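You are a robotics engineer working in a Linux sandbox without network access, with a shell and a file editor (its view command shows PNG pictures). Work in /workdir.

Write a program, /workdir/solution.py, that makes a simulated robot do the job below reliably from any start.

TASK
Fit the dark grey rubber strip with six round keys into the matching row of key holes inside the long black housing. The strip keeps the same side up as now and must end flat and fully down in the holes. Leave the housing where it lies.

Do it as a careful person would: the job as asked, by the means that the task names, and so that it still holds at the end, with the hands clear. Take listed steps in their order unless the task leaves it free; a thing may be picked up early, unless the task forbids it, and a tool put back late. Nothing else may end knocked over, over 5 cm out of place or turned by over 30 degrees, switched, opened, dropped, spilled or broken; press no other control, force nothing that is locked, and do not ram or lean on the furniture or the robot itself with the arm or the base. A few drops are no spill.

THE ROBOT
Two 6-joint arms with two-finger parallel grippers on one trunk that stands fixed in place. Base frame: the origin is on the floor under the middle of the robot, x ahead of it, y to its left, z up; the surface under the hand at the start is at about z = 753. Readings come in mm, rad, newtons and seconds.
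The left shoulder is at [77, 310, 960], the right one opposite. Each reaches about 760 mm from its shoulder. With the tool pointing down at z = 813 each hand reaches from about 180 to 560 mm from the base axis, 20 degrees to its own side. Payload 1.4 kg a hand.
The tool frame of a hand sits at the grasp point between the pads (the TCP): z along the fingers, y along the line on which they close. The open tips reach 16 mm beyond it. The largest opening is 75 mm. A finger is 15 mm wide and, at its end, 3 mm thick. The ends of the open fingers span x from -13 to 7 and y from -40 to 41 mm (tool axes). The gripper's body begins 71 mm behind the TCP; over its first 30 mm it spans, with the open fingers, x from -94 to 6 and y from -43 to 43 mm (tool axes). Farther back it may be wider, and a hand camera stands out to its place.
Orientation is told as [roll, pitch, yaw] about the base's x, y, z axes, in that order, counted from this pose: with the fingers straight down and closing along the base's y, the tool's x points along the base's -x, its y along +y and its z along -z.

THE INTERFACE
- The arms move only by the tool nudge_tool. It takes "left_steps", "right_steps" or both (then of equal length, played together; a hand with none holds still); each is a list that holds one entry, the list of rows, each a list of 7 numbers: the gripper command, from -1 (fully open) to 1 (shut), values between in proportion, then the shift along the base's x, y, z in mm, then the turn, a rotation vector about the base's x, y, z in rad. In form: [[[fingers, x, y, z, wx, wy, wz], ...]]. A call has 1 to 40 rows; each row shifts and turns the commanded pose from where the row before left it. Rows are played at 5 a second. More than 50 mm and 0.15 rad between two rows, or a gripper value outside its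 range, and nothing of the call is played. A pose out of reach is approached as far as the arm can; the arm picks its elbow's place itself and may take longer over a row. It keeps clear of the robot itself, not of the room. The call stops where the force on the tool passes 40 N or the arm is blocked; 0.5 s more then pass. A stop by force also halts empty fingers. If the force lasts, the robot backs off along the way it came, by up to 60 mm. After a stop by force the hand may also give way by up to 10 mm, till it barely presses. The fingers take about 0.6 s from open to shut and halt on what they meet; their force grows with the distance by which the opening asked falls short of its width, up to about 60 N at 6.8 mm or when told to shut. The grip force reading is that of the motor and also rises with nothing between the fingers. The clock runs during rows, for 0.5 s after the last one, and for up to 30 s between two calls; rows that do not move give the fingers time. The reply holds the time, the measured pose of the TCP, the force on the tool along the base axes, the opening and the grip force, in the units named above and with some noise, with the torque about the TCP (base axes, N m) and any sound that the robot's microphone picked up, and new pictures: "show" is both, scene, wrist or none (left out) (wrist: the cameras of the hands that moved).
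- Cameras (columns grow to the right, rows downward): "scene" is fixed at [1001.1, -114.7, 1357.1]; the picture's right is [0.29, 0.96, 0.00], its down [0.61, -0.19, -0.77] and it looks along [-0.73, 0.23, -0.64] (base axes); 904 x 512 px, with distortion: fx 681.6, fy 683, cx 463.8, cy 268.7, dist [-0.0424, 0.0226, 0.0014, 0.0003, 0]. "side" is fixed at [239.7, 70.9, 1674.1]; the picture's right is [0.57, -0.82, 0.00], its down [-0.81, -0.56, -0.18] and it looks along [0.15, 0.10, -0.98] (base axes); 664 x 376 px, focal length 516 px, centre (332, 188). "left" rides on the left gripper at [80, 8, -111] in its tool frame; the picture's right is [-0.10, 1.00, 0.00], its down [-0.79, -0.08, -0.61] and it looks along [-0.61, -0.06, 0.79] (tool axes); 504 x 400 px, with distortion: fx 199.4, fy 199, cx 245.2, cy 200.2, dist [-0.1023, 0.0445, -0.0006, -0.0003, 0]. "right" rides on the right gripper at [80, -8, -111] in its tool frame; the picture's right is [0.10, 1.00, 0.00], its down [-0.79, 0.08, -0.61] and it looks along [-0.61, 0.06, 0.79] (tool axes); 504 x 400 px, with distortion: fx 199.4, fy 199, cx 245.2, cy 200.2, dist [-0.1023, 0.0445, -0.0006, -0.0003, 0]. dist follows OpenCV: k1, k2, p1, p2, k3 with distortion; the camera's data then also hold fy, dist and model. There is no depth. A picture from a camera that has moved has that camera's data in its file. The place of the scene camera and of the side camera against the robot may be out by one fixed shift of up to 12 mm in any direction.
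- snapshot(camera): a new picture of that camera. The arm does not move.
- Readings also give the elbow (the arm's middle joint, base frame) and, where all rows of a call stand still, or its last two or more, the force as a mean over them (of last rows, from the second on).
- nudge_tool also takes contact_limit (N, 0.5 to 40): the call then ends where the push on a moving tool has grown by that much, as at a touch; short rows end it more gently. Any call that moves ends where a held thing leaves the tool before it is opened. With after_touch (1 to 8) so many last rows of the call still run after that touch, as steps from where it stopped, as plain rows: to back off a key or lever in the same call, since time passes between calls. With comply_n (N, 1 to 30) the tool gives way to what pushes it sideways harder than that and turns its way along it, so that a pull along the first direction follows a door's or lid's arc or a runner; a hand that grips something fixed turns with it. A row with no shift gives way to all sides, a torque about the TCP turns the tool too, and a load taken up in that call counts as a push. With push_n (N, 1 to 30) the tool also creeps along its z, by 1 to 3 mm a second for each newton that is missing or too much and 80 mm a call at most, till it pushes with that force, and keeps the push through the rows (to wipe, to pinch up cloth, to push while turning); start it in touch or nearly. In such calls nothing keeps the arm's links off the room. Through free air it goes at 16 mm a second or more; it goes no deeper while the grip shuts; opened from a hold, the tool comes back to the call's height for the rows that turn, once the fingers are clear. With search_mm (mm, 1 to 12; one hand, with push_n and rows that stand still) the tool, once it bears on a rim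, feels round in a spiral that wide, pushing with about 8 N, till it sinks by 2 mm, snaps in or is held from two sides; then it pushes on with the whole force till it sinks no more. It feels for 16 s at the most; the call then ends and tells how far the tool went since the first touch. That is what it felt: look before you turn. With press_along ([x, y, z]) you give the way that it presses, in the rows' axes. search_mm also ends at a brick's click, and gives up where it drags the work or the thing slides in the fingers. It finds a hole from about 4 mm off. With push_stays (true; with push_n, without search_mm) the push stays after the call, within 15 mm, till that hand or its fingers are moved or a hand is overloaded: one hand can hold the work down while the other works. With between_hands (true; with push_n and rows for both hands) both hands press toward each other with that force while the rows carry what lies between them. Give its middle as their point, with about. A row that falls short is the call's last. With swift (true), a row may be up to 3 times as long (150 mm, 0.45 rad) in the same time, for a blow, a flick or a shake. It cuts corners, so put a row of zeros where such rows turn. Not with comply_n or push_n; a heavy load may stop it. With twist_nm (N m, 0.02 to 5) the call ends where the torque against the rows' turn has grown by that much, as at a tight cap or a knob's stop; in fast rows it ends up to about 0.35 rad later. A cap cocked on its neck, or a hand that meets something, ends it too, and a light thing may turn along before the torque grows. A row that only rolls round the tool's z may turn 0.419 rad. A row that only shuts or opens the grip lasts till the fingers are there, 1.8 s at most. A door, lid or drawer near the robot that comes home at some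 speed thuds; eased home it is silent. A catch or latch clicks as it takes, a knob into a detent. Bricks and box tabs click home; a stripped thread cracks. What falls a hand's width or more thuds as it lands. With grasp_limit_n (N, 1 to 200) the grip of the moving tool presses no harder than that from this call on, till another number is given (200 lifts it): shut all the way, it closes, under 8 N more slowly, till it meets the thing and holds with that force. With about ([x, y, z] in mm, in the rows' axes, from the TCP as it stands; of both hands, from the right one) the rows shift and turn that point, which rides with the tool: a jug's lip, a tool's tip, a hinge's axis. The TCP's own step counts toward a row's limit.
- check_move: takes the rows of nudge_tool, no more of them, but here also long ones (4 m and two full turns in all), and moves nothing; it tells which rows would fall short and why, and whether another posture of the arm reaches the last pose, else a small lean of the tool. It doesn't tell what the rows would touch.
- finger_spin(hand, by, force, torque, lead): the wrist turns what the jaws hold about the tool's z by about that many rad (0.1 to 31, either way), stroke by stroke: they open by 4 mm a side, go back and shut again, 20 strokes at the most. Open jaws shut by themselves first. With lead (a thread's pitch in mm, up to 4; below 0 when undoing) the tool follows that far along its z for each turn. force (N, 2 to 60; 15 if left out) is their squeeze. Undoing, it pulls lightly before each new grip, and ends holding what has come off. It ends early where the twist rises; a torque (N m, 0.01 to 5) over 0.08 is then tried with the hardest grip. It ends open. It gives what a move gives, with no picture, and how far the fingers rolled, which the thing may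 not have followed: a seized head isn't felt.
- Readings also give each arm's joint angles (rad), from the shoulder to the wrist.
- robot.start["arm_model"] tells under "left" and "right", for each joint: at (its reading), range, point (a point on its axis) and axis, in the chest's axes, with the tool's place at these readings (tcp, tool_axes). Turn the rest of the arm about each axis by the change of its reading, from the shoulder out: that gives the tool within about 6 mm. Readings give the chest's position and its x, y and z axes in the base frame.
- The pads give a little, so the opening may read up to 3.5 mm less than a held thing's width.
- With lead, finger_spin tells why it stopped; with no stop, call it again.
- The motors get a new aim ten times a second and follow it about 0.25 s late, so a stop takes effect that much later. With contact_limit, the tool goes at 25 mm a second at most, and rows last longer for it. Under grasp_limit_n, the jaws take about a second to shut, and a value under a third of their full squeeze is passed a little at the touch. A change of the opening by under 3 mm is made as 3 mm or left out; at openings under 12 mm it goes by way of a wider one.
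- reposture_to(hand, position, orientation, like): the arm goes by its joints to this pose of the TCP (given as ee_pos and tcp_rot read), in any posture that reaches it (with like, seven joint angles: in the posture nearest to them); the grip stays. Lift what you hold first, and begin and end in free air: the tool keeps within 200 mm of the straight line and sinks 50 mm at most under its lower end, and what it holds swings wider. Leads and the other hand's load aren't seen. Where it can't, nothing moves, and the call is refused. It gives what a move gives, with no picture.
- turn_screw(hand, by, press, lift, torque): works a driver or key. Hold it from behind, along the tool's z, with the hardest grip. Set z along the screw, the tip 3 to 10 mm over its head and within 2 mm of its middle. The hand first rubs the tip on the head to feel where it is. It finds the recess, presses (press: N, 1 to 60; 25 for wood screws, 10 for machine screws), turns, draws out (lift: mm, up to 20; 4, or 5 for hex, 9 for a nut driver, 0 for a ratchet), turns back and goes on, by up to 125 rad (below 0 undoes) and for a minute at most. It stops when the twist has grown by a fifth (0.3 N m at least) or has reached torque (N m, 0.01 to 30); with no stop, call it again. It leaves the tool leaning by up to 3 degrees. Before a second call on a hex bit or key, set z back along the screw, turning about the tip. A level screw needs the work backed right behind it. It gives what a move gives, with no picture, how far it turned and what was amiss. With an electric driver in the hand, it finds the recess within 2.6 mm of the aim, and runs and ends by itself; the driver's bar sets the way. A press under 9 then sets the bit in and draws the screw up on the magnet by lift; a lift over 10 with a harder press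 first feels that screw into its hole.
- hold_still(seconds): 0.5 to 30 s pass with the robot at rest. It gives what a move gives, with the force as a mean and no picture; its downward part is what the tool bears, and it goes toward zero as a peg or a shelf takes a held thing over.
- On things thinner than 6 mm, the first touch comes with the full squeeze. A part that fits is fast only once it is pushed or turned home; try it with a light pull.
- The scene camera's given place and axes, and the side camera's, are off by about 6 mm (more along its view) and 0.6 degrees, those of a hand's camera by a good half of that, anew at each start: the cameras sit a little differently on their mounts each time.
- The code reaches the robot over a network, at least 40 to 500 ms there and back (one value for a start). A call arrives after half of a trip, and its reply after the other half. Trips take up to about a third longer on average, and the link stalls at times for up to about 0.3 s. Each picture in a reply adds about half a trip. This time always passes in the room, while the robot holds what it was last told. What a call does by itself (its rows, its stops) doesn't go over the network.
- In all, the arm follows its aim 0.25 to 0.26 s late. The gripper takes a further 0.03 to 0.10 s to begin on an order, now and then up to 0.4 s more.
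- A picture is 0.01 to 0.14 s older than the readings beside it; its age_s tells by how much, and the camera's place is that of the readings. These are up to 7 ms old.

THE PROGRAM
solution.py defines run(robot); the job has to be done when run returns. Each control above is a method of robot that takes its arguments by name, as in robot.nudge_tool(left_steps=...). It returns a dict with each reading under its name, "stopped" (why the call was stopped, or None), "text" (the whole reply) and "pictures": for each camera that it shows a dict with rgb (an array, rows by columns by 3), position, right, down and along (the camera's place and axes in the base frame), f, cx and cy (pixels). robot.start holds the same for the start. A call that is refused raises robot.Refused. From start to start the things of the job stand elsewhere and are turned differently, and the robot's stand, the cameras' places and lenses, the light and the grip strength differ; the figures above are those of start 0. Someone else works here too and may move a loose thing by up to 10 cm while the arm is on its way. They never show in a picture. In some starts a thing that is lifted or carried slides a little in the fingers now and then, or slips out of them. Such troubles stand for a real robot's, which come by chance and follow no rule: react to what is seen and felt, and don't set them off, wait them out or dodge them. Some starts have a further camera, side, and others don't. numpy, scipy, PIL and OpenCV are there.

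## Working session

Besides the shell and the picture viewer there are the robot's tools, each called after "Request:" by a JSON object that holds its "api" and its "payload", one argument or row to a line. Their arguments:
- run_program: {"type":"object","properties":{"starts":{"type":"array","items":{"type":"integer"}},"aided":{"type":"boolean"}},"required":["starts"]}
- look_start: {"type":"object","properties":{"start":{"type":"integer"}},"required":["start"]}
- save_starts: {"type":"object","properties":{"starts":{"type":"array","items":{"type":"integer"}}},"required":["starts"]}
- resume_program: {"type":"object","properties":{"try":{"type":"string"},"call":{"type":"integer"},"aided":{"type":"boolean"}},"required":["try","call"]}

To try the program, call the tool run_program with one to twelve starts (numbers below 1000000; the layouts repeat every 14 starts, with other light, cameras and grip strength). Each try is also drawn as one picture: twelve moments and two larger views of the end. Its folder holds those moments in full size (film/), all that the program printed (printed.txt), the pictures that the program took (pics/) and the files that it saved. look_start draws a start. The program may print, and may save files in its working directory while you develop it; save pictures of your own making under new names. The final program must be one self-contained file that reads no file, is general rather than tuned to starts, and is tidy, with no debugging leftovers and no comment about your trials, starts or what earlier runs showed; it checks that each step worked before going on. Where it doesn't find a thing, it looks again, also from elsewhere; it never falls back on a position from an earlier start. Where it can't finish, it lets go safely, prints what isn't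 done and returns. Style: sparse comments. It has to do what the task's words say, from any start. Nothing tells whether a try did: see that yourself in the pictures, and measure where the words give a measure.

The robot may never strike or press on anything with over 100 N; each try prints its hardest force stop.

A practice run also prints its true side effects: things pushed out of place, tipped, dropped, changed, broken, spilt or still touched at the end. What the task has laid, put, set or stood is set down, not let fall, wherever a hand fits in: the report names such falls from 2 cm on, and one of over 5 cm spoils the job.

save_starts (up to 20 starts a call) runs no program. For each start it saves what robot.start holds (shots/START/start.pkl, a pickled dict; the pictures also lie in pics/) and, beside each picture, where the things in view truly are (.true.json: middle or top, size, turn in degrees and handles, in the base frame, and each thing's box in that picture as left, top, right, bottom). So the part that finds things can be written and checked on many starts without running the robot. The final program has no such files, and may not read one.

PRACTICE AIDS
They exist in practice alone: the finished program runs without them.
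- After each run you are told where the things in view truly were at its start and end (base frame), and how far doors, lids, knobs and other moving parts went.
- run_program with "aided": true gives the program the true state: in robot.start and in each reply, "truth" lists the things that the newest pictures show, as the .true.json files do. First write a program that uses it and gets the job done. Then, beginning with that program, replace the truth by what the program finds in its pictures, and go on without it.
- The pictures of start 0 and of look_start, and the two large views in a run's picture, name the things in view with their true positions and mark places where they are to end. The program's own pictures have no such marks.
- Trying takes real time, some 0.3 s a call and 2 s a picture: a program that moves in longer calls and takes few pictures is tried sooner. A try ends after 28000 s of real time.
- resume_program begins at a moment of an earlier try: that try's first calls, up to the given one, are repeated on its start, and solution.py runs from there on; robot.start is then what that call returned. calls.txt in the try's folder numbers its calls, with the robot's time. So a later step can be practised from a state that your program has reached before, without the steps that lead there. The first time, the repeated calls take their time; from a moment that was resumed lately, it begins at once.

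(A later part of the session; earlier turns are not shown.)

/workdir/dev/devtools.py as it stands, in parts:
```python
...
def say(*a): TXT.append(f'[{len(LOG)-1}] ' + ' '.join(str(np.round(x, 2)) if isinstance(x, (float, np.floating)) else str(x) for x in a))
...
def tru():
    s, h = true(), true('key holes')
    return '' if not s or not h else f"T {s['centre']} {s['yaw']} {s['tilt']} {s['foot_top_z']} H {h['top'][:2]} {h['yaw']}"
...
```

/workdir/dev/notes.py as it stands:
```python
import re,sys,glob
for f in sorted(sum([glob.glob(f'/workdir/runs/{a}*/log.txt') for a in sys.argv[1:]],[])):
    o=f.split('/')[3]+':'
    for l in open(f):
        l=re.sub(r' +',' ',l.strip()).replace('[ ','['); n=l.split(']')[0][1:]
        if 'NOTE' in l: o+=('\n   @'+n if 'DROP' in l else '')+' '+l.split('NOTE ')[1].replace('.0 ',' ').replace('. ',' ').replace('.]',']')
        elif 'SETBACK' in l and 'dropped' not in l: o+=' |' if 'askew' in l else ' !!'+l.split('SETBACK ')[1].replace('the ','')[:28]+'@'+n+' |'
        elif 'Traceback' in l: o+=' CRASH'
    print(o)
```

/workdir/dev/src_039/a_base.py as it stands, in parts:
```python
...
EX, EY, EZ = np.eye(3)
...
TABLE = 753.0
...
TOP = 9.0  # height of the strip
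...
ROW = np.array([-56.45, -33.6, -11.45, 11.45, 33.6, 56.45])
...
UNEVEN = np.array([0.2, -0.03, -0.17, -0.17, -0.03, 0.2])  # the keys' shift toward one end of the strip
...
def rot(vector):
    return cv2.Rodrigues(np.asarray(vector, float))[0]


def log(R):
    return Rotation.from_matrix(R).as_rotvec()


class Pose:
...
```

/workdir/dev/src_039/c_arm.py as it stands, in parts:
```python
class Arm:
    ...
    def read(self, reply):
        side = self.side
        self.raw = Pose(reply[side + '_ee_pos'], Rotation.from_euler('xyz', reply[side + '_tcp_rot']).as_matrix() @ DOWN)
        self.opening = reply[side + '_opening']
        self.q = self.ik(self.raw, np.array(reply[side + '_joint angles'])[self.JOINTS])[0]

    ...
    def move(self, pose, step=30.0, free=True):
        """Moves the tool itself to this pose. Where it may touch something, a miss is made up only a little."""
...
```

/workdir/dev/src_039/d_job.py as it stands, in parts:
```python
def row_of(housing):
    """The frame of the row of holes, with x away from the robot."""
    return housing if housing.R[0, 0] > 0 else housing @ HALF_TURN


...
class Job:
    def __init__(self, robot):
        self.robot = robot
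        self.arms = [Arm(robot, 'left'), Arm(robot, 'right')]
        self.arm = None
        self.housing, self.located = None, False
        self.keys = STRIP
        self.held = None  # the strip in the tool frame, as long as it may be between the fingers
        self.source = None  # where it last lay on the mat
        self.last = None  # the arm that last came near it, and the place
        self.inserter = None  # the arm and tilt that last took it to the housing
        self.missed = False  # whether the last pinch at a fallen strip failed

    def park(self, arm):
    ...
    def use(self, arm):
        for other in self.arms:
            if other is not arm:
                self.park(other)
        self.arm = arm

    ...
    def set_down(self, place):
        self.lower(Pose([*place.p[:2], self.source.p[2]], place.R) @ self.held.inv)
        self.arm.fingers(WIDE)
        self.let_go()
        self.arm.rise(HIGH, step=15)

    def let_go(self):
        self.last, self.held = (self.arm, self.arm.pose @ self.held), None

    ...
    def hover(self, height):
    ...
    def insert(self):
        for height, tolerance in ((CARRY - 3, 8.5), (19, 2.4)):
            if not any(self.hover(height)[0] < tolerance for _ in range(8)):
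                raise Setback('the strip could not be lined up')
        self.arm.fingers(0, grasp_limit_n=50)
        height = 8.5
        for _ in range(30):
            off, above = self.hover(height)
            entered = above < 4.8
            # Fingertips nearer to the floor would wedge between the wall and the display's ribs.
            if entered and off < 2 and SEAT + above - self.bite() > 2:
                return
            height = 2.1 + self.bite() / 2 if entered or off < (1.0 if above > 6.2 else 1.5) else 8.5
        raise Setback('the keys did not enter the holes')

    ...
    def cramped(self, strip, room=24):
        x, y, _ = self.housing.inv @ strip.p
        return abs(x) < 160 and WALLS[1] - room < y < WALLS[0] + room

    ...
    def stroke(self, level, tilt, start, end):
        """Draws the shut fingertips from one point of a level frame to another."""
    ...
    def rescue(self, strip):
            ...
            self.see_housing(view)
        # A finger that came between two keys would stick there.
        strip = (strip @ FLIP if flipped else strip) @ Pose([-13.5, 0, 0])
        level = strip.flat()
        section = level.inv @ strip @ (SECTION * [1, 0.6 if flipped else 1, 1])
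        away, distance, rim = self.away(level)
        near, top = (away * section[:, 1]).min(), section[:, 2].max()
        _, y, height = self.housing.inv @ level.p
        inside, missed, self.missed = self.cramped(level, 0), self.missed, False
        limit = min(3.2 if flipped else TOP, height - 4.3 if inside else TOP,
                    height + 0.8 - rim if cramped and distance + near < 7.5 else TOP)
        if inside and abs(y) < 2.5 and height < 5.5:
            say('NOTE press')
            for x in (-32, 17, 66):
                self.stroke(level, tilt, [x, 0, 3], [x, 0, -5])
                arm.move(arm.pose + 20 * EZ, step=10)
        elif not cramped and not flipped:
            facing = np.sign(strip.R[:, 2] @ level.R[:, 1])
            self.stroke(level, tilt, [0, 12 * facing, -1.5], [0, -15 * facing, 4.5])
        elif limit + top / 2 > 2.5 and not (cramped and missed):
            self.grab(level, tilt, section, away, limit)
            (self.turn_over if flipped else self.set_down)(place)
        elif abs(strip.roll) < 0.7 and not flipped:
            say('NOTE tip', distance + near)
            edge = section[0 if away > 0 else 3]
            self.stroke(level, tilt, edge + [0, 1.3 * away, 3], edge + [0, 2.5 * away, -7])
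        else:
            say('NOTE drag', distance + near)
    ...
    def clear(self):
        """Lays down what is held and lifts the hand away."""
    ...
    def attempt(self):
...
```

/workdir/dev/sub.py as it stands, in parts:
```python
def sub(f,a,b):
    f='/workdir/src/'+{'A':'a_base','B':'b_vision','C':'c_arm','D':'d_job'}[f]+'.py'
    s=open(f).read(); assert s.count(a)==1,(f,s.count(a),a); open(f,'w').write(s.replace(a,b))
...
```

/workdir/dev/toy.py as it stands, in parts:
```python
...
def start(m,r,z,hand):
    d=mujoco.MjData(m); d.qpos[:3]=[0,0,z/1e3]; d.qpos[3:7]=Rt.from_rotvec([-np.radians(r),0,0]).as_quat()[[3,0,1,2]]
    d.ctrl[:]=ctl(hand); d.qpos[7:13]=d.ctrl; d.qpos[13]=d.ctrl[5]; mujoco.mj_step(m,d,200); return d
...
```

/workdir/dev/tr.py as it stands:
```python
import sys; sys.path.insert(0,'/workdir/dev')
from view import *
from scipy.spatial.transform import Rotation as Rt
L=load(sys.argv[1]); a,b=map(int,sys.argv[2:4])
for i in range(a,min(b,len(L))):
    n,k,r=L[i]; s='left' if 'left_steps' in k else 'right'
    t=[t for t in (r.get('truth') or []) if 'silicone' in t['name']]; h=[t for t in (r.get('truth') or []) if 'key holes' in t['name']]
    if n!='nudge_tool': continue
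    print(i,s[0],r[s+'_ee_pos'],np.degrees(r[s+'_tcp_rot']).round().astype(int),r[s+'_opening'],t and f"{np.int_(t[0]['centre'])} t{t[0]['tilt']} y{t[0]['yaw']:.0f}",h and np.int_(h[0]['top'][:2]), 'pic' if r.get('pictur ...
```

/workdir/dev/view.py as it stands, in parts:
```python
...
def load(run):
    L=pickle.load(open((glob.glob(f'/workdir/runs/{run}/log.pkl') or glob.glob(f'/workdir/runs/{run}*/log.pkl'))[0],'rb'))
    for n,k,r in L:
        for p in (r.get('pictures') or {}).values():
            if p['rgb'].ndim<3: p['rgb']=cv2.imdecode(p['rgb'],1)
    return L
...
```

```bash
cd /workdir; python dev/tr.py 040_start78 96 108; python dev/tr.py 040_start78 300 325;  python dev/tr.py 040_start77 388 412
```

```text
96 r [430.6, 2.0, 779.1] [ 0 -8  6] 21.3 [425  -1 757] t0 y7 [433 -50] 
97 r [430.6, 2.0, 779.2] [ 0 -8  6] 21.3 [425  -1 757] t0 y7 [433 -50] pic
98 r [429.7, 1.3, 777.9] [ 0 -8  6] 21.3 [425  -1 757] t0 y7 [433 -50] 
99 r [429.6, 1.1, 777.7] [ 0 -8  6] 21.3 [425  -1 757] t0 y7 [433 -50] pic
100 r [430.1, 0.7, 778.0] [ 0 -8  6] 15.2 [425  -2 757] t1 y6 [433 -50] 
101 r [430.1, 0.7, 778.0] [ 0 -8  6] 15.2 [425  -2 757] t1 y6 [433 -50] pic
102 r [430.4, 0.2, 815.9] [ 0 -8  6] 15.2 [425  -2 795] t1 y6 [433 -50] 
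103 r [430.5, 0.3, 815.9] [ 0 -8  6] 15.2 [425  -2 795] t1 y6 [433 -50] pic
104 r [439.2, -56.0, 815.5] [ 6 -8  8] 0.0 [433 -54 765] t36 y9 [433 -50] 
105 r [439.3, -56.1, 815.3] [ 6 -8  8] 0.0 [433 -54 765] t36 y9 [433 -50] 
106 r [442.1, -54.1, 866.6] [ 6 -8  8] 0.0 [433 -54 765] t36 y9 [433 -50] 
107 r [438.0, -47.4, 822.0] [ 0 -8  8] 33.0 [433 -54 765] t36 y9 [433 -50] 
300 r [432.5, -35.7, 815.6] [  0 -14   8] 66.0 [434 -52 764] t27 y9 [433 -51] 
301 r [432.7, -36.0, 815.4] [  0 -14   8] 66.0 [434 -52 764] t27 y9 [433 -51] pic
302 r [423.7, -53.7, 805.9] [  7 -15   7] 48.2 [434 -52 764] t27 y9 [433 -51] 
303 r [423.2, -53.9, 793.5] [  8 -14   6] 24.2 [434 -52 764] t27 y9 [433 -51] 
304 r [421.9, -51.2, 786.8] [  8 -14   7] 21.1 [434 -51 763] t32 y9 [433 -51] 
305 r [422.3, -52.4, 785.8] [  8 -14   7] 21.1 [434 -51 762] t34 y9 [433 -51] 
306 r [423.9, -52.3, 786.9] [  8 -14   6] 2.9 [434 -50 764] t63 y9 [433 -51] 
307 r [423.9, -52.3, 787.0] [  8 -14   6] 2.9 [434 -50 764] t63 y9 [433 -51] pic
308 r [423.9, -52.3, 787.0] [  8 -14   6] 2.9 [434 -50 764] t64 y9 [433 -51] 
309 r [425.6, -52.0, 820.1] [  8 -14   7] 2.2 [436 -51 796] t78 y9 [433 -52] 
310 r [426.0, 11.0, 819.6] [  8 -14   7] 2.2 [437  11 795] t77 y9 [433 -52] 
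311 r [424.6, 10.6, 785.2] [  8 -14   7] 2.2 [436  10 761] t78 y9 [433 -52] 
312 r [424.2, 11.0, 784.9] [  8 -14   7] 2.2 [436  10 761] t79 y9 [433 -52] 
313 r [424.2, 11.1, 784.8] [  8 -14   7] 2.2 [436  10 761] t79 y9 [433 -52] 
314 r [424.2, 11.2, 784.9] [  8 -14   7] 2.2 [436  10 761] t79 y9 [433 -52] 
315 r [424.2, 11.2, 784.8] [  8 -14   7] 2.2 [436  10 761] t79 y9 [433 -52] 
316 r [424.3, 11.0, 785.6] [  8 -14   6] 33.2 [437   2 757] t0 y9 [433 -52] 
317 r [425.7, 11.9, 863.6] [  8 -14   7] 33.2 [437   2 757] t0 y9 [433 -52] 
318 r [425.7, 11.9, 863.7] [  8 -14   7] 33.2 [437   2 757] t0 y9 [433 -52] pic
319 r [440.4, -48.2, 875.2] [ 0 -8  8] 33.2 [437   2 757] t0 y9 [433 -52] 
320 r [440.5, -48.3, 875.1] [ 0 -8  8] 33.2 [437   2 757] t0 y9 [433 -52] pic
321 r [437.7, -50.3, 830.3] [ 0 -9  8] 33.2 [437   2 757] t0 y9 [433 -52] 
322 r [437.5, -50.7, 830.0] [ 0 -9  8] 33.2 [437   2 757] t0 y9 [433 -52] pic
323 r [438.0, -50.7, 864.5] [ 0 -8  8] 33.2 [437   2 757] t0 y9 [433 -52] 
324 r [437.2, -51.3, 825.8] [ 0 -8  8] 33.2 [437   2 757] t0 y9 [433 -52] 
388 r [371.5, -90.4, 786.8] [ -1 -13  -1] 0.0 [420 -87 763] t25 y180 [420 -87] 
389 r [372.5, -89.6, 784.5] [ -1 -13  -1] 0.0 [420 -87 763] t24 y180 [420 -87] 
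390 r [372.8, -90.3, 784.1] [ -1 -13  -1] 0.0 [420 -87 763] t24 y180 [420 -87] 
391 r [372.5, -88.7, 782.1] [ -1 -13  -1] 0.0 [420 -85 762] t16 y180 [420 -87] 
392 r [373.0, -88.5, 780.4] [ -1 -13  -1] 0.0 [420 -84 761] t10 y180 [420 -87] 
393 r [373.1, -88.1, 801.0] [ -1 -13  -1] 0.0 [420 -87 764] t18 y179 [420 -87] 
394 r [374.1, -88.5, 801.6] [ -1 -13  -1] 0.0 [420 -87 764] t18 y179 [420 -87] 
395 r [418.7, -90.6, 798.1] [ -1 -13  -1] 0.0 [420 -87 764] t18 y179 [420 -87] 
396 r [420.3, -90.5, 785.1] [ -1 -12  -1] 0.0 [420 -87 764] t18 y179 [420 -87] 
397 r [420.0, -90.8, 784.7] [ -1 -12  -1] 0.0 [420 -87 764] t18 y179 [420 -87] 
398 r [420.2, -90.8, 784.0] [ -1 -12  -1] 0.0 [420 -87 763] t18 y179 [420 -87] 
399 r [420.6, -89.3, 782.4] [ -1 -12  -1] 0.0 [420 -86 762] t10 y180 [420 -87] 
400 r [420.2, -88.5, 777.9] [ -1 -13  -1] 0.0 [420 -87 759] t8 y180 [420 -87] 
401 r [421.2, -87.4, 798.0] [ -1 -13  -1] 0.0 [420 -88 760] t0 y180 [420 -87] 
402 r [421.3, -87.4, 798.3] [ -1 -13  -1] 0.0 [420 -88 760] t0 y180 [420 -87] 
403 r [467.5, -89.8, 796.7] [ -1 -12  -1] 0.0 [420 -88 760] t0 y180 [420 -87] 
404 r [468.9, -90.9, 786.3] [ -1 -13  -1] 0.0 [420 -88 760] t0 y180 [420 -87] 
405 r [468.3, -91.1, 782.9] [ -1 -12  -1] 0.0 [420 -88 760] t0 y180 [420 -87] 
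406 r [468.3, -90.9, 782.6] [ -1 -12  -1] 0.0 [420 -88 760] t0 y180 [420 -87] 
407 r [468.3, -91.7, 780.2] [ -1 -12  -1] 0.0 [420 -88 760] t0 y180 [420 -87] 
408 r [469.0, -90.9, 779.7] [ -1 -12  -1] 0.0 [420 -88 760] t1 y180 [420 -87] 
409 r [469.2, -90.8, 798.9] [ -1 -12  -1] 0.0 [420 -88 760] t0 y180 [420 -87] 
410 r [469.7, -90.8, 860.7] [ -1 -12  -1] 0.0 [420 -88 760] t0 y180 [420 -87] 
411 r [416.8, -89.6, 822.3] [ -1 -12  -1] 33.0 [420 -88 760] t0 y180 [420 -87] 
```

```bash
cd /workdir; cat dev/devtools.py; cat dev/sub.py; ls -la runs/ | tail -5; ls runs/040_start80/ | head -30; head -5 runs/040_start80/calls.txt; grep -n -E '^ *(16[3-7]) ' runs/040_start80/calls.txt
```

```text
import pickle, traceback
np.set_printoptions(precision=2, suppress=True, linewidth=220)
LOG = []; TXT = []
def say(*a): TXT.append(f'[{len(LOG)-1}] ' + ' '.join(str(np.round(x, 2)) if isinstance(x, (float, np.floating)) else str(x) for x in a))
def eul(R): return np.degrees(Rotation.from_matrix(R).as_euler('xyz'))
def ps(P): return None if P is None else f'{P.p} {eul(P.R)}' + (f' n={len(P.marks)}/{len(P.misses)} rms={np.sqrt((P.misses[P.misses<.8]**2).mean()):.2f}' if hasattr(P, 'marks') else '')
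def true(name='silicone key strip'):
    for n, k, r in LOG[::-1]:
        for t in r.get('truth') or []:
            if t['name'] == name: return t
def tru():
    s, h = true(), true('key holes')
    return '' if not s or not h else f"T {s['centre']} {s['yaw']} {s['tilt']} {s['foot_top_z']} H {h['top'][:2]} {h['yaw']}"
class Spy:
    def __init__(s, robot):
        s.r = robot; s.start = robot.start; s.Refused = robot.Refused; LOG.clear(); TXT.clear(); LOG.append(('start', {}, dict(robot.start)))
    def __getattr__(s, name):
        def f(**kw):
            r = getattr(s.r, name)(**kw); LOG.append((name, kw, dict(r)))
            if r.get('stopped'): say('STOPPED', r['stopped'][:150])
            for line in r['text'].split('\n'):
                if any(w in line for w in ('short', 'sound', 'heard', 'thud', 'click', 'reach')): say('TEXT', line[:200])
            return r
        return f
_run = run
def run(robot):
    try: _run(Spy(robot))
    except Exception: say(traceback.format_exc()); print('CRASH')
    finally:
        for n, k, r in LOG:
            r['pictures'] = {c: dict(p, rgb=cv2.imencode('.png', np.asarray(p['rgb']))[1]) for c, p in (r.get('pictures') or {}).items()}
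        pickle.dump(LOG, open('log.pkl', 'wb')); open('log.txt', 'w').write('\n'.join(TXT) + '\n')
def sub(f,a,b):
    f='/workdir/src/'+{'A':'a_base','B':'b_vision','C':'c_arm','D':'d_job'}[f]+'.py'
    s=open(f).read(); assert s.count(a)==1,(f,s.count(a),a); open(f,'w').write(s.replace(a,b))
def cut(f,a,b,new):
    f='/workdir/src/'+{'A':'a_base','B':'b_vision','C':'c_arm','D':'d_job'}[f]+'.py'
    s=open(f).read(); assert s.count(a)==1,(f,s.count(a),a); i=s.index(a); j=s.index(b,i+1) if b else len(s); open(f,'w').write(s[:i]+new+s[j:])
drwxr-xr-x   4 agent agent 4096 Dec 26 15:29 040_start79
drwxr-xr-x   4 agent agent 4096 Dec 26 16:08 040_start80
drwxr-xr-x   4 agent agent 4096 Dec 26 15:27 040_start81
drwxr-xr-x   4 agent agent 4096 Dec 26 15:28 040_start82
drwxr-xr-x   4 agent agent 4096 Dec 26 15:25 040_start83
calls.txt
film
film.png
log.pkl
log.txt
pics
printed.txt
solution.py
1 0.1 s snapshot
2 1.3 s snapshot
3 3.0 s nudge_tool
4 5.7 s nudge_tool
5 5.9 s snapshot
163:163 233.3 s nudge_tool
164:164 235.2 s nudge_tool
165:165 236.1 s nudge_tool
166:166 237.9 s nudge_tool
167:167 239.2 s nudge_tool
```

```bash
cd /workdir/dev; python - <<'E'
from sub import *
sub('D',"""        height = 8.5
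        for _ in range(30):
            off, above = self.hover(height)
            entered = above < 4.8
""","""        height, resting = 8.5, self.housing
        for _ in range(40):
            off, above = self.hover(height)
            if above > 7:
                resting = self.housing
            elif abs(self.housing.roll - resting.roll) > 0.02:
                # A finger bears on the wall and tips the housing.
                say('NOTE tipped', np.degrees(self.housing.roll - resting.roll))
                height, self.housing = 8.5, resting
                continue
            entered = above < 4.8
""")
sub('D',"        self.missed = False  # whether the last pinch at a fallen strip failed\n","        self.tried = None  # what was last tried on a fallen strip\n")
sub('D',"""            self.let_go()
            self.missed = True
""","""            self.let_go()
            self.tried = 'grab'
""")
sub('D',"inside, missed, self.missed = self.cramped(level, 0), self.missed, False","inside, tried, self.tried = self.cramped(level, 0), self.tried, None")
sub('D',"""        if inside and abs(y) < 2.5 and height < 5.5:
            say('NOTE press')
            for x in (-32, 17, 66):
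                self.stroke(level, tilt, [x, 0, 3], [x, 0, -5])
                arm.move(arm.pose + 20 * EZ, step=10)
""","""        if inside and abs(y) < 2.5 and height < 5.5 and tried != 'press':
            say('NOTE press')
            self.tried, uphill = 'press', np.clip(strip.roll / 0.4, -1, 1)
            for x in (17, -10):
                self.stroke(level, tilt, [x, 2 * uphill, 3], [x, -4 * uphill, -5])
                arm.move(arm.pose + 20 * EZ, step=10)
""")
sub('D',"not (cramped and missed)","not (cramped and tried == 'grab')")
E
cat > x12.py <<'E'

import pickle, glob
def run(robot):
    side = robot.start['right_ee_pos']
    tr = '040_start80' if side[1] > -20 else '040_start77' if side[1] < -70 else '040_start78'
    first = pickle.load(open('/workdir/runs/%s/log.pkl' % tr, 'rb'))[0][2]
    robot.start = {**first, **{k: v for k, v in robot.start.items() if k != 'pictures'}}
    job = Job(robot)
    h = [t for t in first['truth'] if t['name'] == 'key holes'][0]
    job.housing, job.located = Pose([*h['top'][:2], TABLE + TOP], rot(EZ * np.radians(h['yaw']))), True
    arm = job.arm = job.arms[1]
    job.inserter = arm, np.radians(12)
    job.last = arm, row_of(job.housing) + 4 * EZ
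    for _ in range(6):
        try:
            job.clear(); job.attempt(); say('NOTE SEATED'); break
        except (Setback, robot.Refused) as setback:
            say('SETBACK', setback, tru())
    job.clear(); job.use(None)
E
cd ..; dev/mk.sh src/d_job.py dev/x12.py; grep -n 'located housing' runs/040_start{77,78,80}/log.txt | cut -c1-250
```

```text
runs/040_start77/log.txt:1:[1] located housing [430.08 -76.73 752.1 ] [-0.57 -0.01  0.07] n=19/19 rms=0.21 [  91.7   12.8 1911. ] T [477.0, -11.0, 757.0] -142.0 0 [753.0, 762.0] H [420.0, -88.0] 0.0
runs/040_start78/log.txt:1:[1] located housing [439.63 -54.99 751.17] [ 0.45 -0.5   8.61] n=26/26 rms=0.15 [ 188.5   54.8 1567.7] T [471.0, 68.0, 757.0] 28.0 0 [753.0, 762.0] H [433.0, -50.0] 9.0
runs/040_start78/log.txt:342:[318] located housing [436.32 -53.97 763.18] [ 0.57 -0.08  8.96] n=25/25 rms=0.13 [325.62 -24.69 948.75] T [437.0, 2.0, 757.0] 9.0 0 [753.0, 762.0] H [433.0, -52.0] 9.0
runs/040_start80/log.txt:1:[1] located housing [489.68   0.79 756.02] [-0.08 -0.05  6.79] n=28/28 rms=0.21 [ 127.9  137.2 1652.8] T [473.0, 105.0, 757.0] -121.0 0 [753.0, 762.0] H [487.0, 2.0] 6.0
```

Request:
{"api": "resume_program", "payload": {
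  "try": "040_start80",
  "call": 165,
  "aided": true
}}

```text
start 80: the program ran to its end; ended at 593 s after 155 calls; force stops 0; side effects: none; picture: runs/041_start80/film.png
truly, at the start (base frame, mm): silicone key strip middle [473.0, 105.0, 757.0], turned -121.0 degrees; key holes top [487.0, 2.0, 755.0], turned 6.0 degrees; lot card middle [416.0, -200.0, 761.0], turned -90.0 degrees; panel housing middle [489.0, -19.0, 768.0], turned 6.0 degrees; key strip tray middle [540.0, -200.0, 771.0], turned -92.0 degrees; circuit board middle [464.0, -357.0, 793.0], turned -135.0 degrees; circuit board middle [466.0, -376.0, 783.0], turned -93.0 degrees; circuit board middle [479.0, -349.0, 766.0], turned -105.0 degrees; circuit board middle [511.0, -346.0, 765.0], turned -149.0 degrees; circuit board middle [523.0, -354.0, 784.0], turned -115.0 degrees; inspection stamp middle [450.0, 235.0, 792.0], turned 0.0 degrees; circuit board middle [546.0, -351.0, 772.0], turned 94.0 degrees; circuit board middle [493.0, -399.0, 774.0], turned -126.0 degrees; circuit board middle [528.0, -419.0, 774.0], turned -139.0 degrees; circuit board middle [599.0, -346.0, 771.0], turned -84.0 degrees; circuit board middle [551.0, -425.0, 776.0], turned -115.0 degrees
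truly, at the end (base frame, mm): silicone key strip middle [486.0, 2.0, 763.0], turned -174.0 degrees; key holes top [487.0, 2.0, 755.0], turned 6.0 degrees; circuit board middle [464.0, -357.0, 793.0], turned -135.0 degrees; circuit board middle [466.0, -376.0, 783.0], turned -93.0 degrees; circuit board middle [493.0, -399.0, 774.0], turned -126.0 degrees; circuit board middle [479.0, -349.0, 766.0], turned -105.0 degrees; inspection stamp middle [450.0, 235.0, 792.0], turned 0.0 degrees; circuit board middle [511.0, -346.0, 765.0], turned -149.0 degrees; circuit board middle [523.0, -354.0, 784.0], turned -115.0 degrees; lot card middle [416.0, -200.0, 761.0], turned -90.0 degrees; circuit board middle [528.0, -419.0, 774.0], turned -139.0 degrees; circuit board middle [551.0, -425.0, 776.0], turned -115.0 degrees; circuit board middle [546.0, -351.0, 772.0], turned 94.0 degrees; circuit board middle [578.0, -426.0, 777.0], turned -142.0 degrees; circuit board middle [599.0, -346.0, 771.0], turned -84.0 degrees; key strip tray middle [540.0, -200.0, 771.0], turned -92.0 degrees
```

Request:
{"api": "resume_program", "payload": {
  "try": "040_start77",
  "call": 74,
  "aided": true
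}}

```text
start 77: the program ran to its end; ended at 547 s after 168 calls; force stops 0; side effects: none; picture: runs/042_start77/film.png
truly, at the start (base frame, mm): silicone key strip middle [477.0, -11.0, 757.0], turned -142.0 degrees; key holes top [420.0, -88.0, 755.0], turned 0.0 degrees; inspection stamp middle [350.0, 135.0, 792.0], turned 0.0 degrees; panel housing middle [420.0, -109.0, 768.0], turned 0.0 degrees; lot card middle [316.0, -300.0, 761.0], turned -90.0 degrees; ink pad middle [485.0, 142.0, 761.0], turned -90.0 degrees; key strip tray middle [440.0, -300.0, 771.0], turned -92.0 degrees; red reject bin middle [650.0, -155.0, 783.0], turned -89.0 degrees; circuit board middle [364.0, -457.0, 793.0], turned -135.0 degrees; circuit board middle [411.0, -446.0, 765.0], turned -149.0 degrees; circuit board middle [446.0, -451.0, 772.0], turned 94.0 degrees; circuit board middle [649.0, -156.0, 762.0], turned 3.0 degrees; circuit board middle [423.0, -454.0, 784.0], turned -115.0 degrees; circuit board middle [379.0, -449.0, 766.0], turned -105.0 degrees; tester mains plug middle [645.0, 188.0, 819.0], turned 0.0 degrees; green tested bin middle [650.0, -30.0, 783.0], turned -91.0 degrees
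truly, at the end (base frame, mm): silicone key strip middle [418.0, -92.0, 760.0], turned -180.0 degrees; key holes top [418.0, -92.0, 755.0], turned 1.0 degrees; circuit board middle [364.0, -457.0, 793.0], turned -135.0 degrees; circuit board middle [366.0, -476.0, 783.0], turned -93.0 degrees; lot card middle [316.0, -300.0, 761.0], turned -90.0 degrees; circuit board middle [379.0, -449.0, 766.0], turned -105.0 degrees; circuit board middle [411.0, -446.0, 765.0], turned -149.0 degrees; circuit board middle [423.0, -454.0, 784.0], turned -115.0 degrees; circuit board middle [393.0, -499.0, 774.0], turned -126.0 degrees; circuit board middle [402.0, -523.0, 776.0], turned -39.0 degrees; circuit board middle [446.0, -451.0, 772.0], turned 94.0 degrees; circuit board middle [428.0, -519.0, 774.0], turned -139.0 degrees; key strip tray middle [440.0, -300.0, 771.0], turned -92.0 degrees; circuit board middle [451.0, -525.0, 776.0], turned -115.0 degrees; circuit board middle [478.0, -526.0, 777.0], turned -142.0 degrees; circuit board middle [499.0, -446.0, 771.0], turned -84.0 degrees
truly, parts that move: tester lid turns from 0 (shut) to 100 (open) degrees: -0 at the start, -0 to -0 on the way, -0 at the end
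```

```bash
cd /workdir; python dev/notes.py 041 042; grep -E 'SETBACK|NOTE|stroke|grab' runs/041_start80/log.txt | cut -c1-200 | head -70; cat runs/041_start80/printed.txt
```

```text
041_start80: rescue 29 [-2 -2 7] opening 1.0 !!fingers did not get strip al@31 | rescue 29 [-1 -4 6] tip 6.14 | rescue 29 [-3 -0 7] opening 0.0 !!fingers did not get strip al@79 | rescue 29 [-1 -4 7] tip 6.16 | rescue 29 [-2 -1 7] opening 0.0 !!fingers did not get strip al@128 | rescue 29 [-1 -4 7] tip 6.12 |
042_start77: rescue 29 [-0 -2 6] opening 0.0 !!fingers did not get strip al@29 | rescue 29 [-1 -2 6] tip 6.24 | rescue 29 [-1 -3 6] opening 0.0 !!fingers did not get strip al@74 | rescue -0 [-1 -1 3] press | rescue 0 [-2 1 3] tip 5.37 | rescue 0 [-2 -0 4] press |
[21] NOTE rescue 29.0 [-2. -2.  7.]
[29] grab [0.63 0.5  1.18] 2.88
[30] NOTE opening 1.0
[31] SETBACK the fingers did not get the strip alone T [485.0, 4.0, 764.0] -174.0 7 [758.0, 769.0] H [486.0, 3.0] 6.0
[47] NOTE rescue 29.0 [-1. -4.  6.]
[47] NOTE tip 6.14
[52] stroke [-0.06 -8.62 -3.34] [ 0.16 -9.14 -2.52]
[53] stroke [-0.06 -8.92 -5.84] [-0.39 -9.21 -4.43]
[54] stroke [-0.06 -9.22 -8.34] [ 0.68 -9.19 -5.52]
[55] stroke [ -0.06  -9.52 -10.84] [ 0.71 -8.99 -5.62]
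[55] SETBACK the strip lies askew T [486.0, 3.0, 763.0] -174.0 25 [756.0, 770.0] H [486.0, 3.0] 6.0
[71] NOTE rescue 29.0 [-3. -0.  7.]
[77] grab [0.32 0.04 1.16] 3.05
[78] NOTE opening 0.0
[79] SETBACK the fingers did not get the strip alone T [486.0, 3.0, 763.0] -175.0 25 [756.0, 771.0] H [487.0, 3.0] 5.0
[95] NOTE rescue 29.0 [-1. -4.  7.]
[95] NOTE tip 6.16
[99] stroke [-0.07 -8.62 -3.33] [ -0.45 -10.51  -3.88]
[100] stroke [-0.07 -8.92 -5.83] [-0.47 -7.69 -5.38]
[101] stroke [-0.07 -9.22 -8.33] [ 0.43 -8.87 -5.98]
[102] stroke [ -0.07  -9.52 -10.83] [ 0.5  -9.17 -6.18]
[102] SETBACK the strip lies askew T [485.0, 3.0, 763.0] -174.0 25 [756.0, 771.0] H [486.0, 2.0] 6.0
[119] NOTE rescue 29.0 [-2. -1.  7.]
[126] grab [-0.12  0.76  1.08] 2.91
[127] NOTE opening 0.0
[128] SETBACK the fingers did not get the strip alone T [486.0, 4.0, 764.0] -174.0 4 [759.0, 769.0] H [487.0, 2.0] 6.0
[144] NOTE rescue 29.0 [-1. -4.  7.]
[144] NOTE tip 6.12
[150] stroke [-0.08 -8.62 -3.33] [-1.02 -9.62 -4.08]
[151] stroke [-0.08 -8.92 -5.83] [ 0.61 -8.43 -5.77]
[152] stroke [-0.08 -9.22 -8.33] [ 0.33 -8.23 -6.27]
[153] stroke [ -0.08  -9.52 -10.83] [ 0.75 -9.06 -6.57]
[153] SETBACK the strip lies askew T [486.0, 2.0, 763.0] -174.0 25 [756.0, 771.0] H [487.0, 2.0] 6.0
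```

```bash
cd /workdir/dev; python - <<'E'
from sub import *
sub('D',"if inside and abs(y) < 2.5 and height < 5.5 and tried != 'press':","if inside and abs(y) < 4.5 and height < 7.6 and abs(strip.roll) < 0.7 and tried != 'press':")
E
cd ..; dev/mk.sh src/d_job.py dev/x12.py; python dev/tr.py 042_start77 66 76;  python dev/tr.py 042_start77 92 106; python dev/tr.py 042_start77 148 168
```

```text
66 r [413.1, -108.4, 859.6] [ -1 -12   1] 66.0 [419 -91 763] t25 y-179 [419 -91] pic
67 r [413.6, -109.1, 817.2] [ -1 -12   0] 66.0 [419 -91 763] t25 y-179 [419 -91] 
68 r [413.6, -109.1, 817.2] [ -1 -12   0] 66.0 [419 -91 763] t25 y-179 [419 -91] pic
69 r [402.7, -98.6, 805.0] [  6 -13  -2] 50.0 [419 -91 763] t25 y-179 [419 -91] 
70 r [400.6, -100.4, 790.5] [  6 -12  -2] 26.0 [419 -91 763] t25 y-179 [419 -91] 
71 r [399.8, -99.2, 791.6] [  6 -12  -1] 23.0 [419 -91 763] t25 y-179 [419 -91] 
72 r [401.6, -100.1, 780.8] [  6 -12  -1] 23.0 [419 -91 763] t25 y-179 [419 -91] 
73 r [403.1, -98.1, 780.8] [  7 -12  -2] 0.0 [418 -96 760] t0 y-178 [419 -96] 
74 r [402.5, -99.6, 780.6] [  7 -12  -1] 20.7 [418 -93 760] t0 y-179 [418 -92] 
75 r [404.3, -98.4, 860.6] [  6 -12  -2] 21.0 [418 -93 760] t0 y-179 [418 -92] 
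92 r [416.5, -97.5, 797.7] [ -1 -12   0] 0.0 [418 -93 760] t0 y-179 [418 -92] 
93 r [414.5, -96.8, 784.6] [ -1 -12   0] 0.0 [418 -93 760] t0 y-179 [418 -92] 
94 r [415.2, -97.7, 782.2] [ -1 -12   0] 0.0 [418 -93 760] t0 y-179 [418 -92] 
95 r [415.1, -96.6, 780.4] [ -1 -12   0] 0.0 [418 -93 760] t0 y-179 [418 -92] 
96 r [416.5, -97.6, 779.5] [ -1 -12   0] 0.0 [418 -93 760] t0 y-179 [418 -92] 
97 r [415.7, -95.4, 778.8] [ -1 -12   0] 0.0 [418 -92 759] t6 y-179 [418 -92] 
98 r [416.0, -95.8, 800.0] [ -1 -12   0] 0.0 [418 -93 760] t0 y-179 [418 -92] 
99 r [416.1, -95.7, 800.1] [ -1 -12   0] 0.0 [418 -93 760] t0 y-179 [418 -92] 
100 r [389.1, -97.8, 797.6] [ -1 -12   0] 0.0 [418 -93 760] t0 y-179 [418 -92] 
101 r [387.5, -98.2, 782.0] [ -1 -12   0] 0.0 [418 -93 760] t0 y-179 [418 -92] 
102 r [388.5, -97.6, 784.4] [ -1 -12   0] 0.0 [418 -93 760] t0 y-179 [418 -92] 
103 r [390.9, -96.3, 783.5] [ -1 -12   0] 0.0 [418 -93 760] t0 y-179 [418 -92] 
104 r [388.0, -96.5, 780.6] [ -1 -12   0] 0.0 [418 -93 760] t0 y-179 [418 -92] 
105 r [388.7, -97.7, 779.8] [ -1 -12   0] 0.0 [418 -93 760] t0 y-179 [418 -92] 
148 r [417.9, -96.0, 798.6] [ -1 -13  -1] 0.0 [418 -93 760] t0 y-180 [418 -92] 
149 r [417.3, -97.6, 784.1] [ -1 -12  -1] 0.0 [418 -93 760] t0 y-180 [418 -92] 
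150 r [415.2, -96.2, 782.8] [ -1 -12   0] 0.0 [418 -93 760] t0 y-180 [418 -92] 
151 r [416.0, -97.8, 783.6] [ -1 -12   0] 0.0 [418 -93 760] t0 y-180 [418 -92] 
152 r [416.4, -96.2, 785.1] [ -1 -12   0] 0.0 [418 -93 760] t0 y-180 [418 -92] 
153 r [415.9, -96.6, 782.1] [ -1 -12   0] 0.0 [418 -93 760] t0 y-180 [418 -92] 
154 r [416.5, -97.1, 781.5] [ -1 -12  -1] 0.0 [418 -93 760] t0 y-180 [418 -92] 
155 r [415.7, -95.8, 779.8] [ -1 -12  -1] 0.0 [418 -93 760] t0 y-180 [418 -92] 
156 r [415.9, -95.6, 778.4] [ -1 -12  -1] 0.0 [418 -92 758] t9 y-180 [418 -92] 
157 r [416.6, -95.8, 797.9] [ -1 -12  -1] 0.0 [418 -93 760] t0 y-180 [418 -92] 
158 r [416.9, -95.9, 798.1] [ -1 -12  -1] 0.0 [418 -93 760] t0 y-180 [418 -92] 
159 r [390.3, -97.5, 797.4] [ -1 -12   0] 0.0 [418 -93 760] t0 y-180 [418 -92] 
160 r [387.6, -98.0, 783.2] [ -1 -12  -1] 0.0 [418 -93 760] t0 y-180 [418 -92] 
161 r [390.1, -95.3, 785.5] [ -1 -12   0] 0.0 [418 -93 760] t0 y-180 [418 -92] 
162 r [388.6, -97.8, 780.7] [ -1 -12  -1] 0.0 [418 -93 760] t0 y-180 [418 -92] 
163 r [388.0, -97.4, 780.0] [ -1 -12   0] 0.0 [418 -93 760] t0 y-180 [418 -92] 
164 r [388.4, -96.3, 779.5] [ -1 -12   0] 0.0 [418 -92 760] t1 y-180 [418 -92] 
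165 r [389.1, -96.5, 778.8] [ -1 -12   0] 0.0 [418 -92 759] t4 y-180 [418 -92] 
166 r [388.6, -97.2, 799.7] [ -1 -12   0] 0.0 [418 -92 760] t0 y-180 [418 -92] 
167 r [389.6, -96.8, 862.3] [ -1 -12   0] 0.0 [418 -92 760] t0 y-180 [418 -92] 
```

Request:
{"api": "resume_program", "payload": {
  "try": "040_start80",
  "call": 165,
  "aided": true
}}

```text
start 80: the program ran to its end; ended at 621 s after 190 calls; force stops 0; side effects: none; picture: runs/043_start80/film.png
truly, at the start (base frame, mm): silicone key strip middle [473.0, 105.0, 757.0], turned -121.0 degrees; key holes top [487.0, 2.0, 755.0], turned 6.0 degrees; lot card middle [416.0, -200.0, 761.0], turned -90.0 degrees; panel housing middle [489.0, -19.0, 768.0], turned 6.0 degrees; key strip tray middle [540.0, -200.0, 771.0], turned -92.0 degrees; circuit board middle [464.0, -357.0, 793.0], turned -135.0 degrees; circuit board middle [466.0, -376.0, 783.0], turned -93.0 degrees; circuit board middle [479.0, -349.0, 766.0], turned -105.0 degrees; circuit board middle [511.0, -346.0, 765.0], turned -149.0 degrees; circuit board middle [523.0, -354.0, 784.0], turned -115.0 degrees; inspection stamp middle [450.0, 235.0, 792.0], turned 0.0 degrees; circuit board middle [546.0, -351.0, 772.0], turned 94.0 degrees; circuit board middle [493.0, -399.0, 774.0], turned -126.0 degrees; circuit board middle [528.0, -419.0, 774.0], turned -139.0 degrees; circuit board middle [599.0, -346.0, 771.0], turned -84.0 degrees; circuit board middle [551.0, -425.0, 776.0], turned -115.0 degrees
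truly, at the end (base frame, mm): silicone key strip middle [485.0, -1.0, 763.0], turned -173.0 degrees; key holes top [486.0, -1.0, 755.0], turned 7.0 degrees; circuit board middle [464.0, -357.0, 793.0], turned -135.0 degrees; circuit board middle [466.0, -376.0, 783.0], turned -93.0 degrees; circuit board middle [493.0, -399.0, 774.0], turned -126.0 degrees; circuit board middle [479.0, -349.0, 766.0], turned -105.0 degrees; inspection stamp middle [450.0, 235.0, 792.0], turned 0.0 degrees; circuit board middle [511.0, -346.0, 765.0], turned -149.0 degrees; circuit board middle [523.0, -354.0, 784.0], turned -115.0 degrees; lot card middle [416.0, -200.0, 761.0], turned -90.0 degrees; circuit board middle [528.0, -419.0, 774.0], turned -139.0 degrees; circuit board middle [546.0, -351.0, 772.0], turned 94.0 degrees; circuit board middle [551.0, -425.0, 776.0], turned -115.0 degrees; circuit board middle [578.0, -426.0, 777.0], turned -142.0 degrees; key strip tray middle [540.0, -200.0, 771.0], turned -92.0 degrees; circuit board middle [599.0, -346.0, 771.0], turned -84.0 degrees
```

```bash
cd /workdir; grep -E 'final| rel ' runs/042_start77/log.txt | cut -c1-200; python dev/notes.py 043; python dev/tr.py 043_start80 20 42; python dev/tr.py 043_start80 56 70
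```

```text
[9] final [418.7  -88.28 769.08] [-0.01  0.68  0.38] n=6/6 rms=0.09 T [420.0, -86.0, 763.0] 180.0 25 [756.0, 771.0] H [420.0, -87.0] 0.0
[9]    rel [-0.63 -1.25  6.98] [0.01 0.78 0.2 ] fit [1.61 5.55] | H [419.34 -87.03 762.1 ] [-0.01 -0.11  0.18] n=15/15 rms=0.10
[32] final [417.88 -92.94 769.25] [-0.26  0.65  1.64] n=6/6 rms=0.07 T [419.0, -91.0, 763.0] -179.0 25 [756.0, 771.0] H [419.0, -91.0] 1.0
[32]    rel [-0.61 -1.11  7.  ] [0.   0.83 0.26] fit [1.54 5.61] | H [418.48 -91.85 762.25] [-0.26 -0.17  1.39] n=15/15 rms=0.13
[55] final [418.12 -93.18 769.02] [-0.07  0.57  1.57] n=6/6 rms=0.06 T [419.0, -91.0, 763.0] -179.0 25 [756.0, 771.0] H [419.0, -91.0] 1.0
[55]    rel [-0.51 -1.18  6.83] [-0.    0.65  0.23] fit [1.53 5.27] | H [418.61 -92.   762.18] [-0.07 -0.08  1.34] n=15/15 rms=0.13
[77] final [416.69 -93.69 766.36] [-0.16  0.74  0.96] n=6/6 rms=0.06 T [418.0, -93.0, 760.0] -179.0 0 [755.0, 764.0] H [418.0, -92.0] 1.0
[77]    rel [-1.05 -0.81  4.11] [-0.    0.83 -0.05] fit [1.44 2.73] | H [417.73 -92.87 762.25] [-0.16 -0.09  1.01] n=14/14 rms=0.09
[110] final [417.47 -94.89 766.  ] [-0.16  0.68  0.68] n=6/6 rms=0.06 T [418.0, -93.0, 760.0] -179.0 0 [755.0, 764.0] H [418.0, -92.0] 1.0
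[110]    rel [-1.13 -0.67  3.98] [-0.01  0.83 -0.09] fit [1.45 2.6 ] | H [418.6  -94.22 762.02] [-0.15 -0.15  0.77] n=14/14 rms=0.09
[133] final [416.86 -93.55 766.4 ] [-0.06  0.86  0.37] n=6/6 rms=0.08 T [418.0, -93.0, 760.0] -180.0 0 [755.0, 764.0] H [418.0, -92.0] 1.0
[133]    rel [-1.31 -0.71  4.35] [-0.02  1.04 -0.56] fit [1.92 3.17] | H [418.17 -92.83 762.06] [-0.04 -0.18  0.94] n=15/15 rms=0.07
043_start80: rescue 29 [-2 -2 7] press | rescue 29 [-3 1 7] opening 0.0 !!fingers did not get strip al@64 | rescue 29 [-2 -3 6] press | rescue 29 [-1 -2 7] opening 0.6 !!fingers did not get strip al@128 | rescue 29 [-2 -2 7] press | rescue 29 [-3 -1 6] opening 0.2 !!fingers did not get strip al@188 |
20 r [481.1, -10.5, 820.7] [  5 -13  -1] 65.8 [486   3 763] t25 y-174 [486   3] 
21 r [481.1, -10.8, 820.2] [  5 -13  -1] 65.8 [486   3 763] t25 y-174 [486   3] pic
22 r [481.0, -11.3, 819.0] [  5 -13  -1] 0.0 [486   3 763] t25 y-174 [486   3] 
23 r [485.0, 3.8, 806.0] [  5 -13  -2] 0.0 [486   3 763] t25 y-174 [486   3] 
24 r [484.9, 2.3, 793.1] [  5 -13  -2] 0.0 [486   3 763] t25 y-174 [486   3] 
25 r [485.0, 4.5, 792.3] [  5 -13  -2] 0.0 [486   3 763] t25 y-174 [486   3] 
26 r [486.3, 3.7, 792.8] [  5 -13  -2] 0.0 [486   3 763] t25 y-174 [486   3] 
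27 r [485.8, 2.1, 791.2] [  5 -13  -1] 0.0 [486   3 763] t25 y-174 [486   3] 
28 r [484.7, 0.4, 787.4] [  5 -13  -2] 0.0 [486   3 763] t25 y-174 [486   3] 
29 r [484.9, -0.2, 787.2] [  5 -13  -2] 0.0 [486   3 763] t25 y-174 [486   3] 
30 r [485.5, -1.7, 785.9] [  5 -13  -2] 0.0 [486   3 763] t25 y-174 [486   3] 
31 r [485.0, -1.8, 803.5] [  5 -13  -2] 0.0 [486   3 763] t25 y-174 [486   3] 
32 r [485.1, -1.8, 803.6] [  5 -13  -2] 0.0 [486   3 763] t25 y-174 [486   3] 
33 r [458.9, 0.2, 804.7] [  5 -13  -2] 0.0 [486   3 763] t25 y-174 [486   3] 
34 r [457.7, -0.6, 793.8] [  5 -13  -1] 0.0 [486   3 763] t25 y-174 [486   3] 
35 r [458.2, -0.3, 792.5] [  5 -13  -1] 0.0 [486   3 763] t25 y-174 [486   3] 
36 r [458.8, 0.5, 795.5] [  5 -13  -1] 0.0 [486   3 763] t25 y-174 [486   3] 
37 r [459.0, -1.2, 793.7] [  5 -13  -2] 0.0 [486   3 763] t25 y-174 [486   3] 
38 r [458.6, 1.1, 793.2] [  5 -13  -2] 0.0 [486   3 763] t25 y-174 [486   3] 
39 r [458.0, -0.9, 788.7] [  5 -13  -2] 0.0 [486   3 763] t25 y-174 [486   3] 
40 r [459.4, -1.6, 790.1] [  5 -13  -1] 0.0 [486   3 763] t25 y-174 [486   3] 
41 r [458.8, -2.2, 788.2] [  5 -13  -1] 0.0 [486   3 763] t25 y-174 [486   3] 
56 r [484.2, -10.8, 859.1] [  6 -13  -2] 66.0 [486   3 763] t25 y-174 [486   3] 
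57 r [484.2, -10.7, 859.1] [  6 -13  -2] 66.0 [486   3 763] t25 y-174 [486   3] pic
58 r [481.5, -11.1, 819.4] [  5 -13  -2] 66.0 [486   3 763] t25 y-174 [486   3] 
59 r [481.3, -11.2, 819.2] [  5 -13  -1] 66.0 [486   3 763] t25 y-174 [486   3] pic
60 r [467.8, -1.3, 808.7] [ 12 -12  -3] 22.0 [486   3 763] t25 y-174 [486   3] 
61 r [466.3, 0.2, 798.9] [ 12 -13  -3] 22.0 [486   3 763] t25 y-174 [486   3] 
62 r [467.9, 0.2, 788.1] [ 13 -13  -4] 22.0 [486   3 763] t25 y-174 [486   3] 
63 r [469.2, 2.6, 789.5] [ 13 -13  -3] 0.0 [486  -3 761] t14 y-171 [487  -4] 
64 r [468.1, 1.2, 787.3] [ 13 -13  -4] 19.9 [485   1 761] t14 y-173 [486  -1] 
65 r [470.3, 1.7, 867.3] [ 12 -13  -3] 21.0 [485  -2 763] t25 y-173 [486  -2] 
66 r [484.0, 8.0, 826.8] [  5 -11  -1] 33.0 [485  -2 763] t25 y-173 [486  -2] 
67 r [485.7, 9.1, 829.4] [  5 -12  -1] 33.0 [485  -2 763] t25 y-173 [486  -2] pic
68 r [485.6, 9.1, 829.4] [  5 -12  -1] 33.0 [485  -2 763] t25 y-173 [486  -2] pic
69 r [473.0, -0.0, 869.3] [  6 -12  -1] 33.0 [485  -2 763] t25 y-173 [486  -2] 
```

```bash
cd /workdir; grep -E '\] bite' runs/040_start{77,80,78}/log.txt | cut -c1-100; python - <<'E'
s=open('dev/x12.py').read()
s=s.replace("    job.inserter =","    job.keys = [('key', x * EX) for x in ROW + (1 if '78' in tr else -1) * UNEVEN]\n    arm.tip = np.array([l.split('[')[2].split(']')[0].split() for l in open('/workdir/runs/%s/log.txt' % tr) if '] bite' in l][-1], float)\n    job.inserter =")
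open('dev/x12.py','w').write(s)
E
dev/mk.sh src/d_job.py dev/x12.py
```

```text
runs/040_start77/log.txt:[32] bite 8.86 [ 7.07  0.16 16.27]
runs/040_start77/log.txt:[42] bite 3.98 [ 7.07  0.03 16.27]
runs/040_start80/log.txt:[62] bite 9.15 [ 5.49  0.12 13.28]
runs/040_start80/log.txt:[106] bite 9.66 [ 6.8  -3.01 14.97]
runs/040_start80/log.txt:[126] bite 1.52 [ 6.8  -3.18 14.97]
runs/040_start80/log.txt:[140] bite 2.67 [ 6.8  -2.96 14.97]
runs/040_start78/log.txt:[46] bite 9.33 [ 7.01 -0.44 16.1 ]
runs/040_start78/log.txt:[87] bite 9.09 [ 6.72 -2.38 13.98]
runs/040_start78/log.txt:[101] bite 3.65 [ 6.72 -2.75 13.98]
runs/040_start78/log.txt:[350] bite 9.05 [ 6.69 -2.79 13.76]
runs/040_start78/log.txt:[356] bite 3.26 [ 6.69 -2.57 13.76]
```

Request:
{"api": "resume_program", "payload": {
  "try": "040_start80",
  "call": 165,
  "aided": true
}}

```text
start 80: the program ran to its end; ended at 583 s after 174 calls; force stops 0; side effects: none; picture: runs/044_start80/film.png
truly, at the start (base frame, mm): silicone key strip middle [473.0, 105.0, 757.0], turned -121.0 degrees; key holes top [487.0, 2.0, 755.0], turned 6.0 degrees; lot card middle [416.0, -200.0, 761.0], turned -90.0 degrees; panel housing middle [489.0, -19.0, 768.0], turned 6.0 degrees; key strip tray middle [540.0, -200.0, 771.0], turned -92.0 degrees; circuit board middle [464.0, -357.0, 793.0], turned -135.0 degrees; circuit board middle [466.0, -376.0, 783.0], turned -93.0 degrees; circuit board middle [479.0, -349.0, 766.0], turned -105.0 degrees; circuit board middle [511.0, -346.0, 765.0], turned -149.0 degrees; circuit board middle [523.0, -354.0, 784.0], turned -115.0 degrees; inspection stamp middle [450.0, 235.0, 792.0], turned 0.0 degrees; circuit board middle [546.0,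 -351.0, 772.0], turned 94.0 degrees; circuit board middle [493.0, -399.0, 774.0], turned -126.0 degrees; circuit board middle [528.0, -419.0, 774.0], turned -139.0 degrees; circuit board middle [599.0, -346.0, 771.0], turned -84.0 degrees; circuit board middle [551.0, -425.0, 776.0], turned -115.0 degrees
truly, at the end (base frame, mm): silicone key strip middle [489.0, -16.0, 763.0], turned -168.0 degrees; key holes top [489.0, -16.0, 755.0], turned 12.0 degrees; circuit board middle [464.0, -357.0, 793.0], turned -135.0 degrees; circuit board middle [466.0, -376.0, 783.0], turned -93.0 degrees; circuit board middle [493.0, -399.0, 774.0], turned -126.0 degrees; circuit board middle [479.0, -349.0, 766.0], turned -105.0 degrees; circuit board middle [511.0, -346.0, 765.0], turned -149.0 degrees; inspection stamp middle [450.0, 235.0, 792.0], turned 0.0 degrees; circuit board middle [523.0, -354.0, 784.0], turned -115.0 degrees; circuit board middle [528.0, -419.0, 774.0], turned -139.0 degrees; lot card middle [416.0, -200.0, 761.0], turned -90.0 degrees; circuit board middle [551.0, -425.0, 776.0], turned -115.0 degrees; circuit board middle [546.0, -351.0, 772.0], turned 94.0 degrees; circuit board middle [578.0, -426.0, 777.0], turned -142.0 degrees; circuit board middle [599.0, -346.0, 771.0], turned -84.0 degrees; key strip tray middle [540.0, -200.0, 771.0], turned -92.0 degrees
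```

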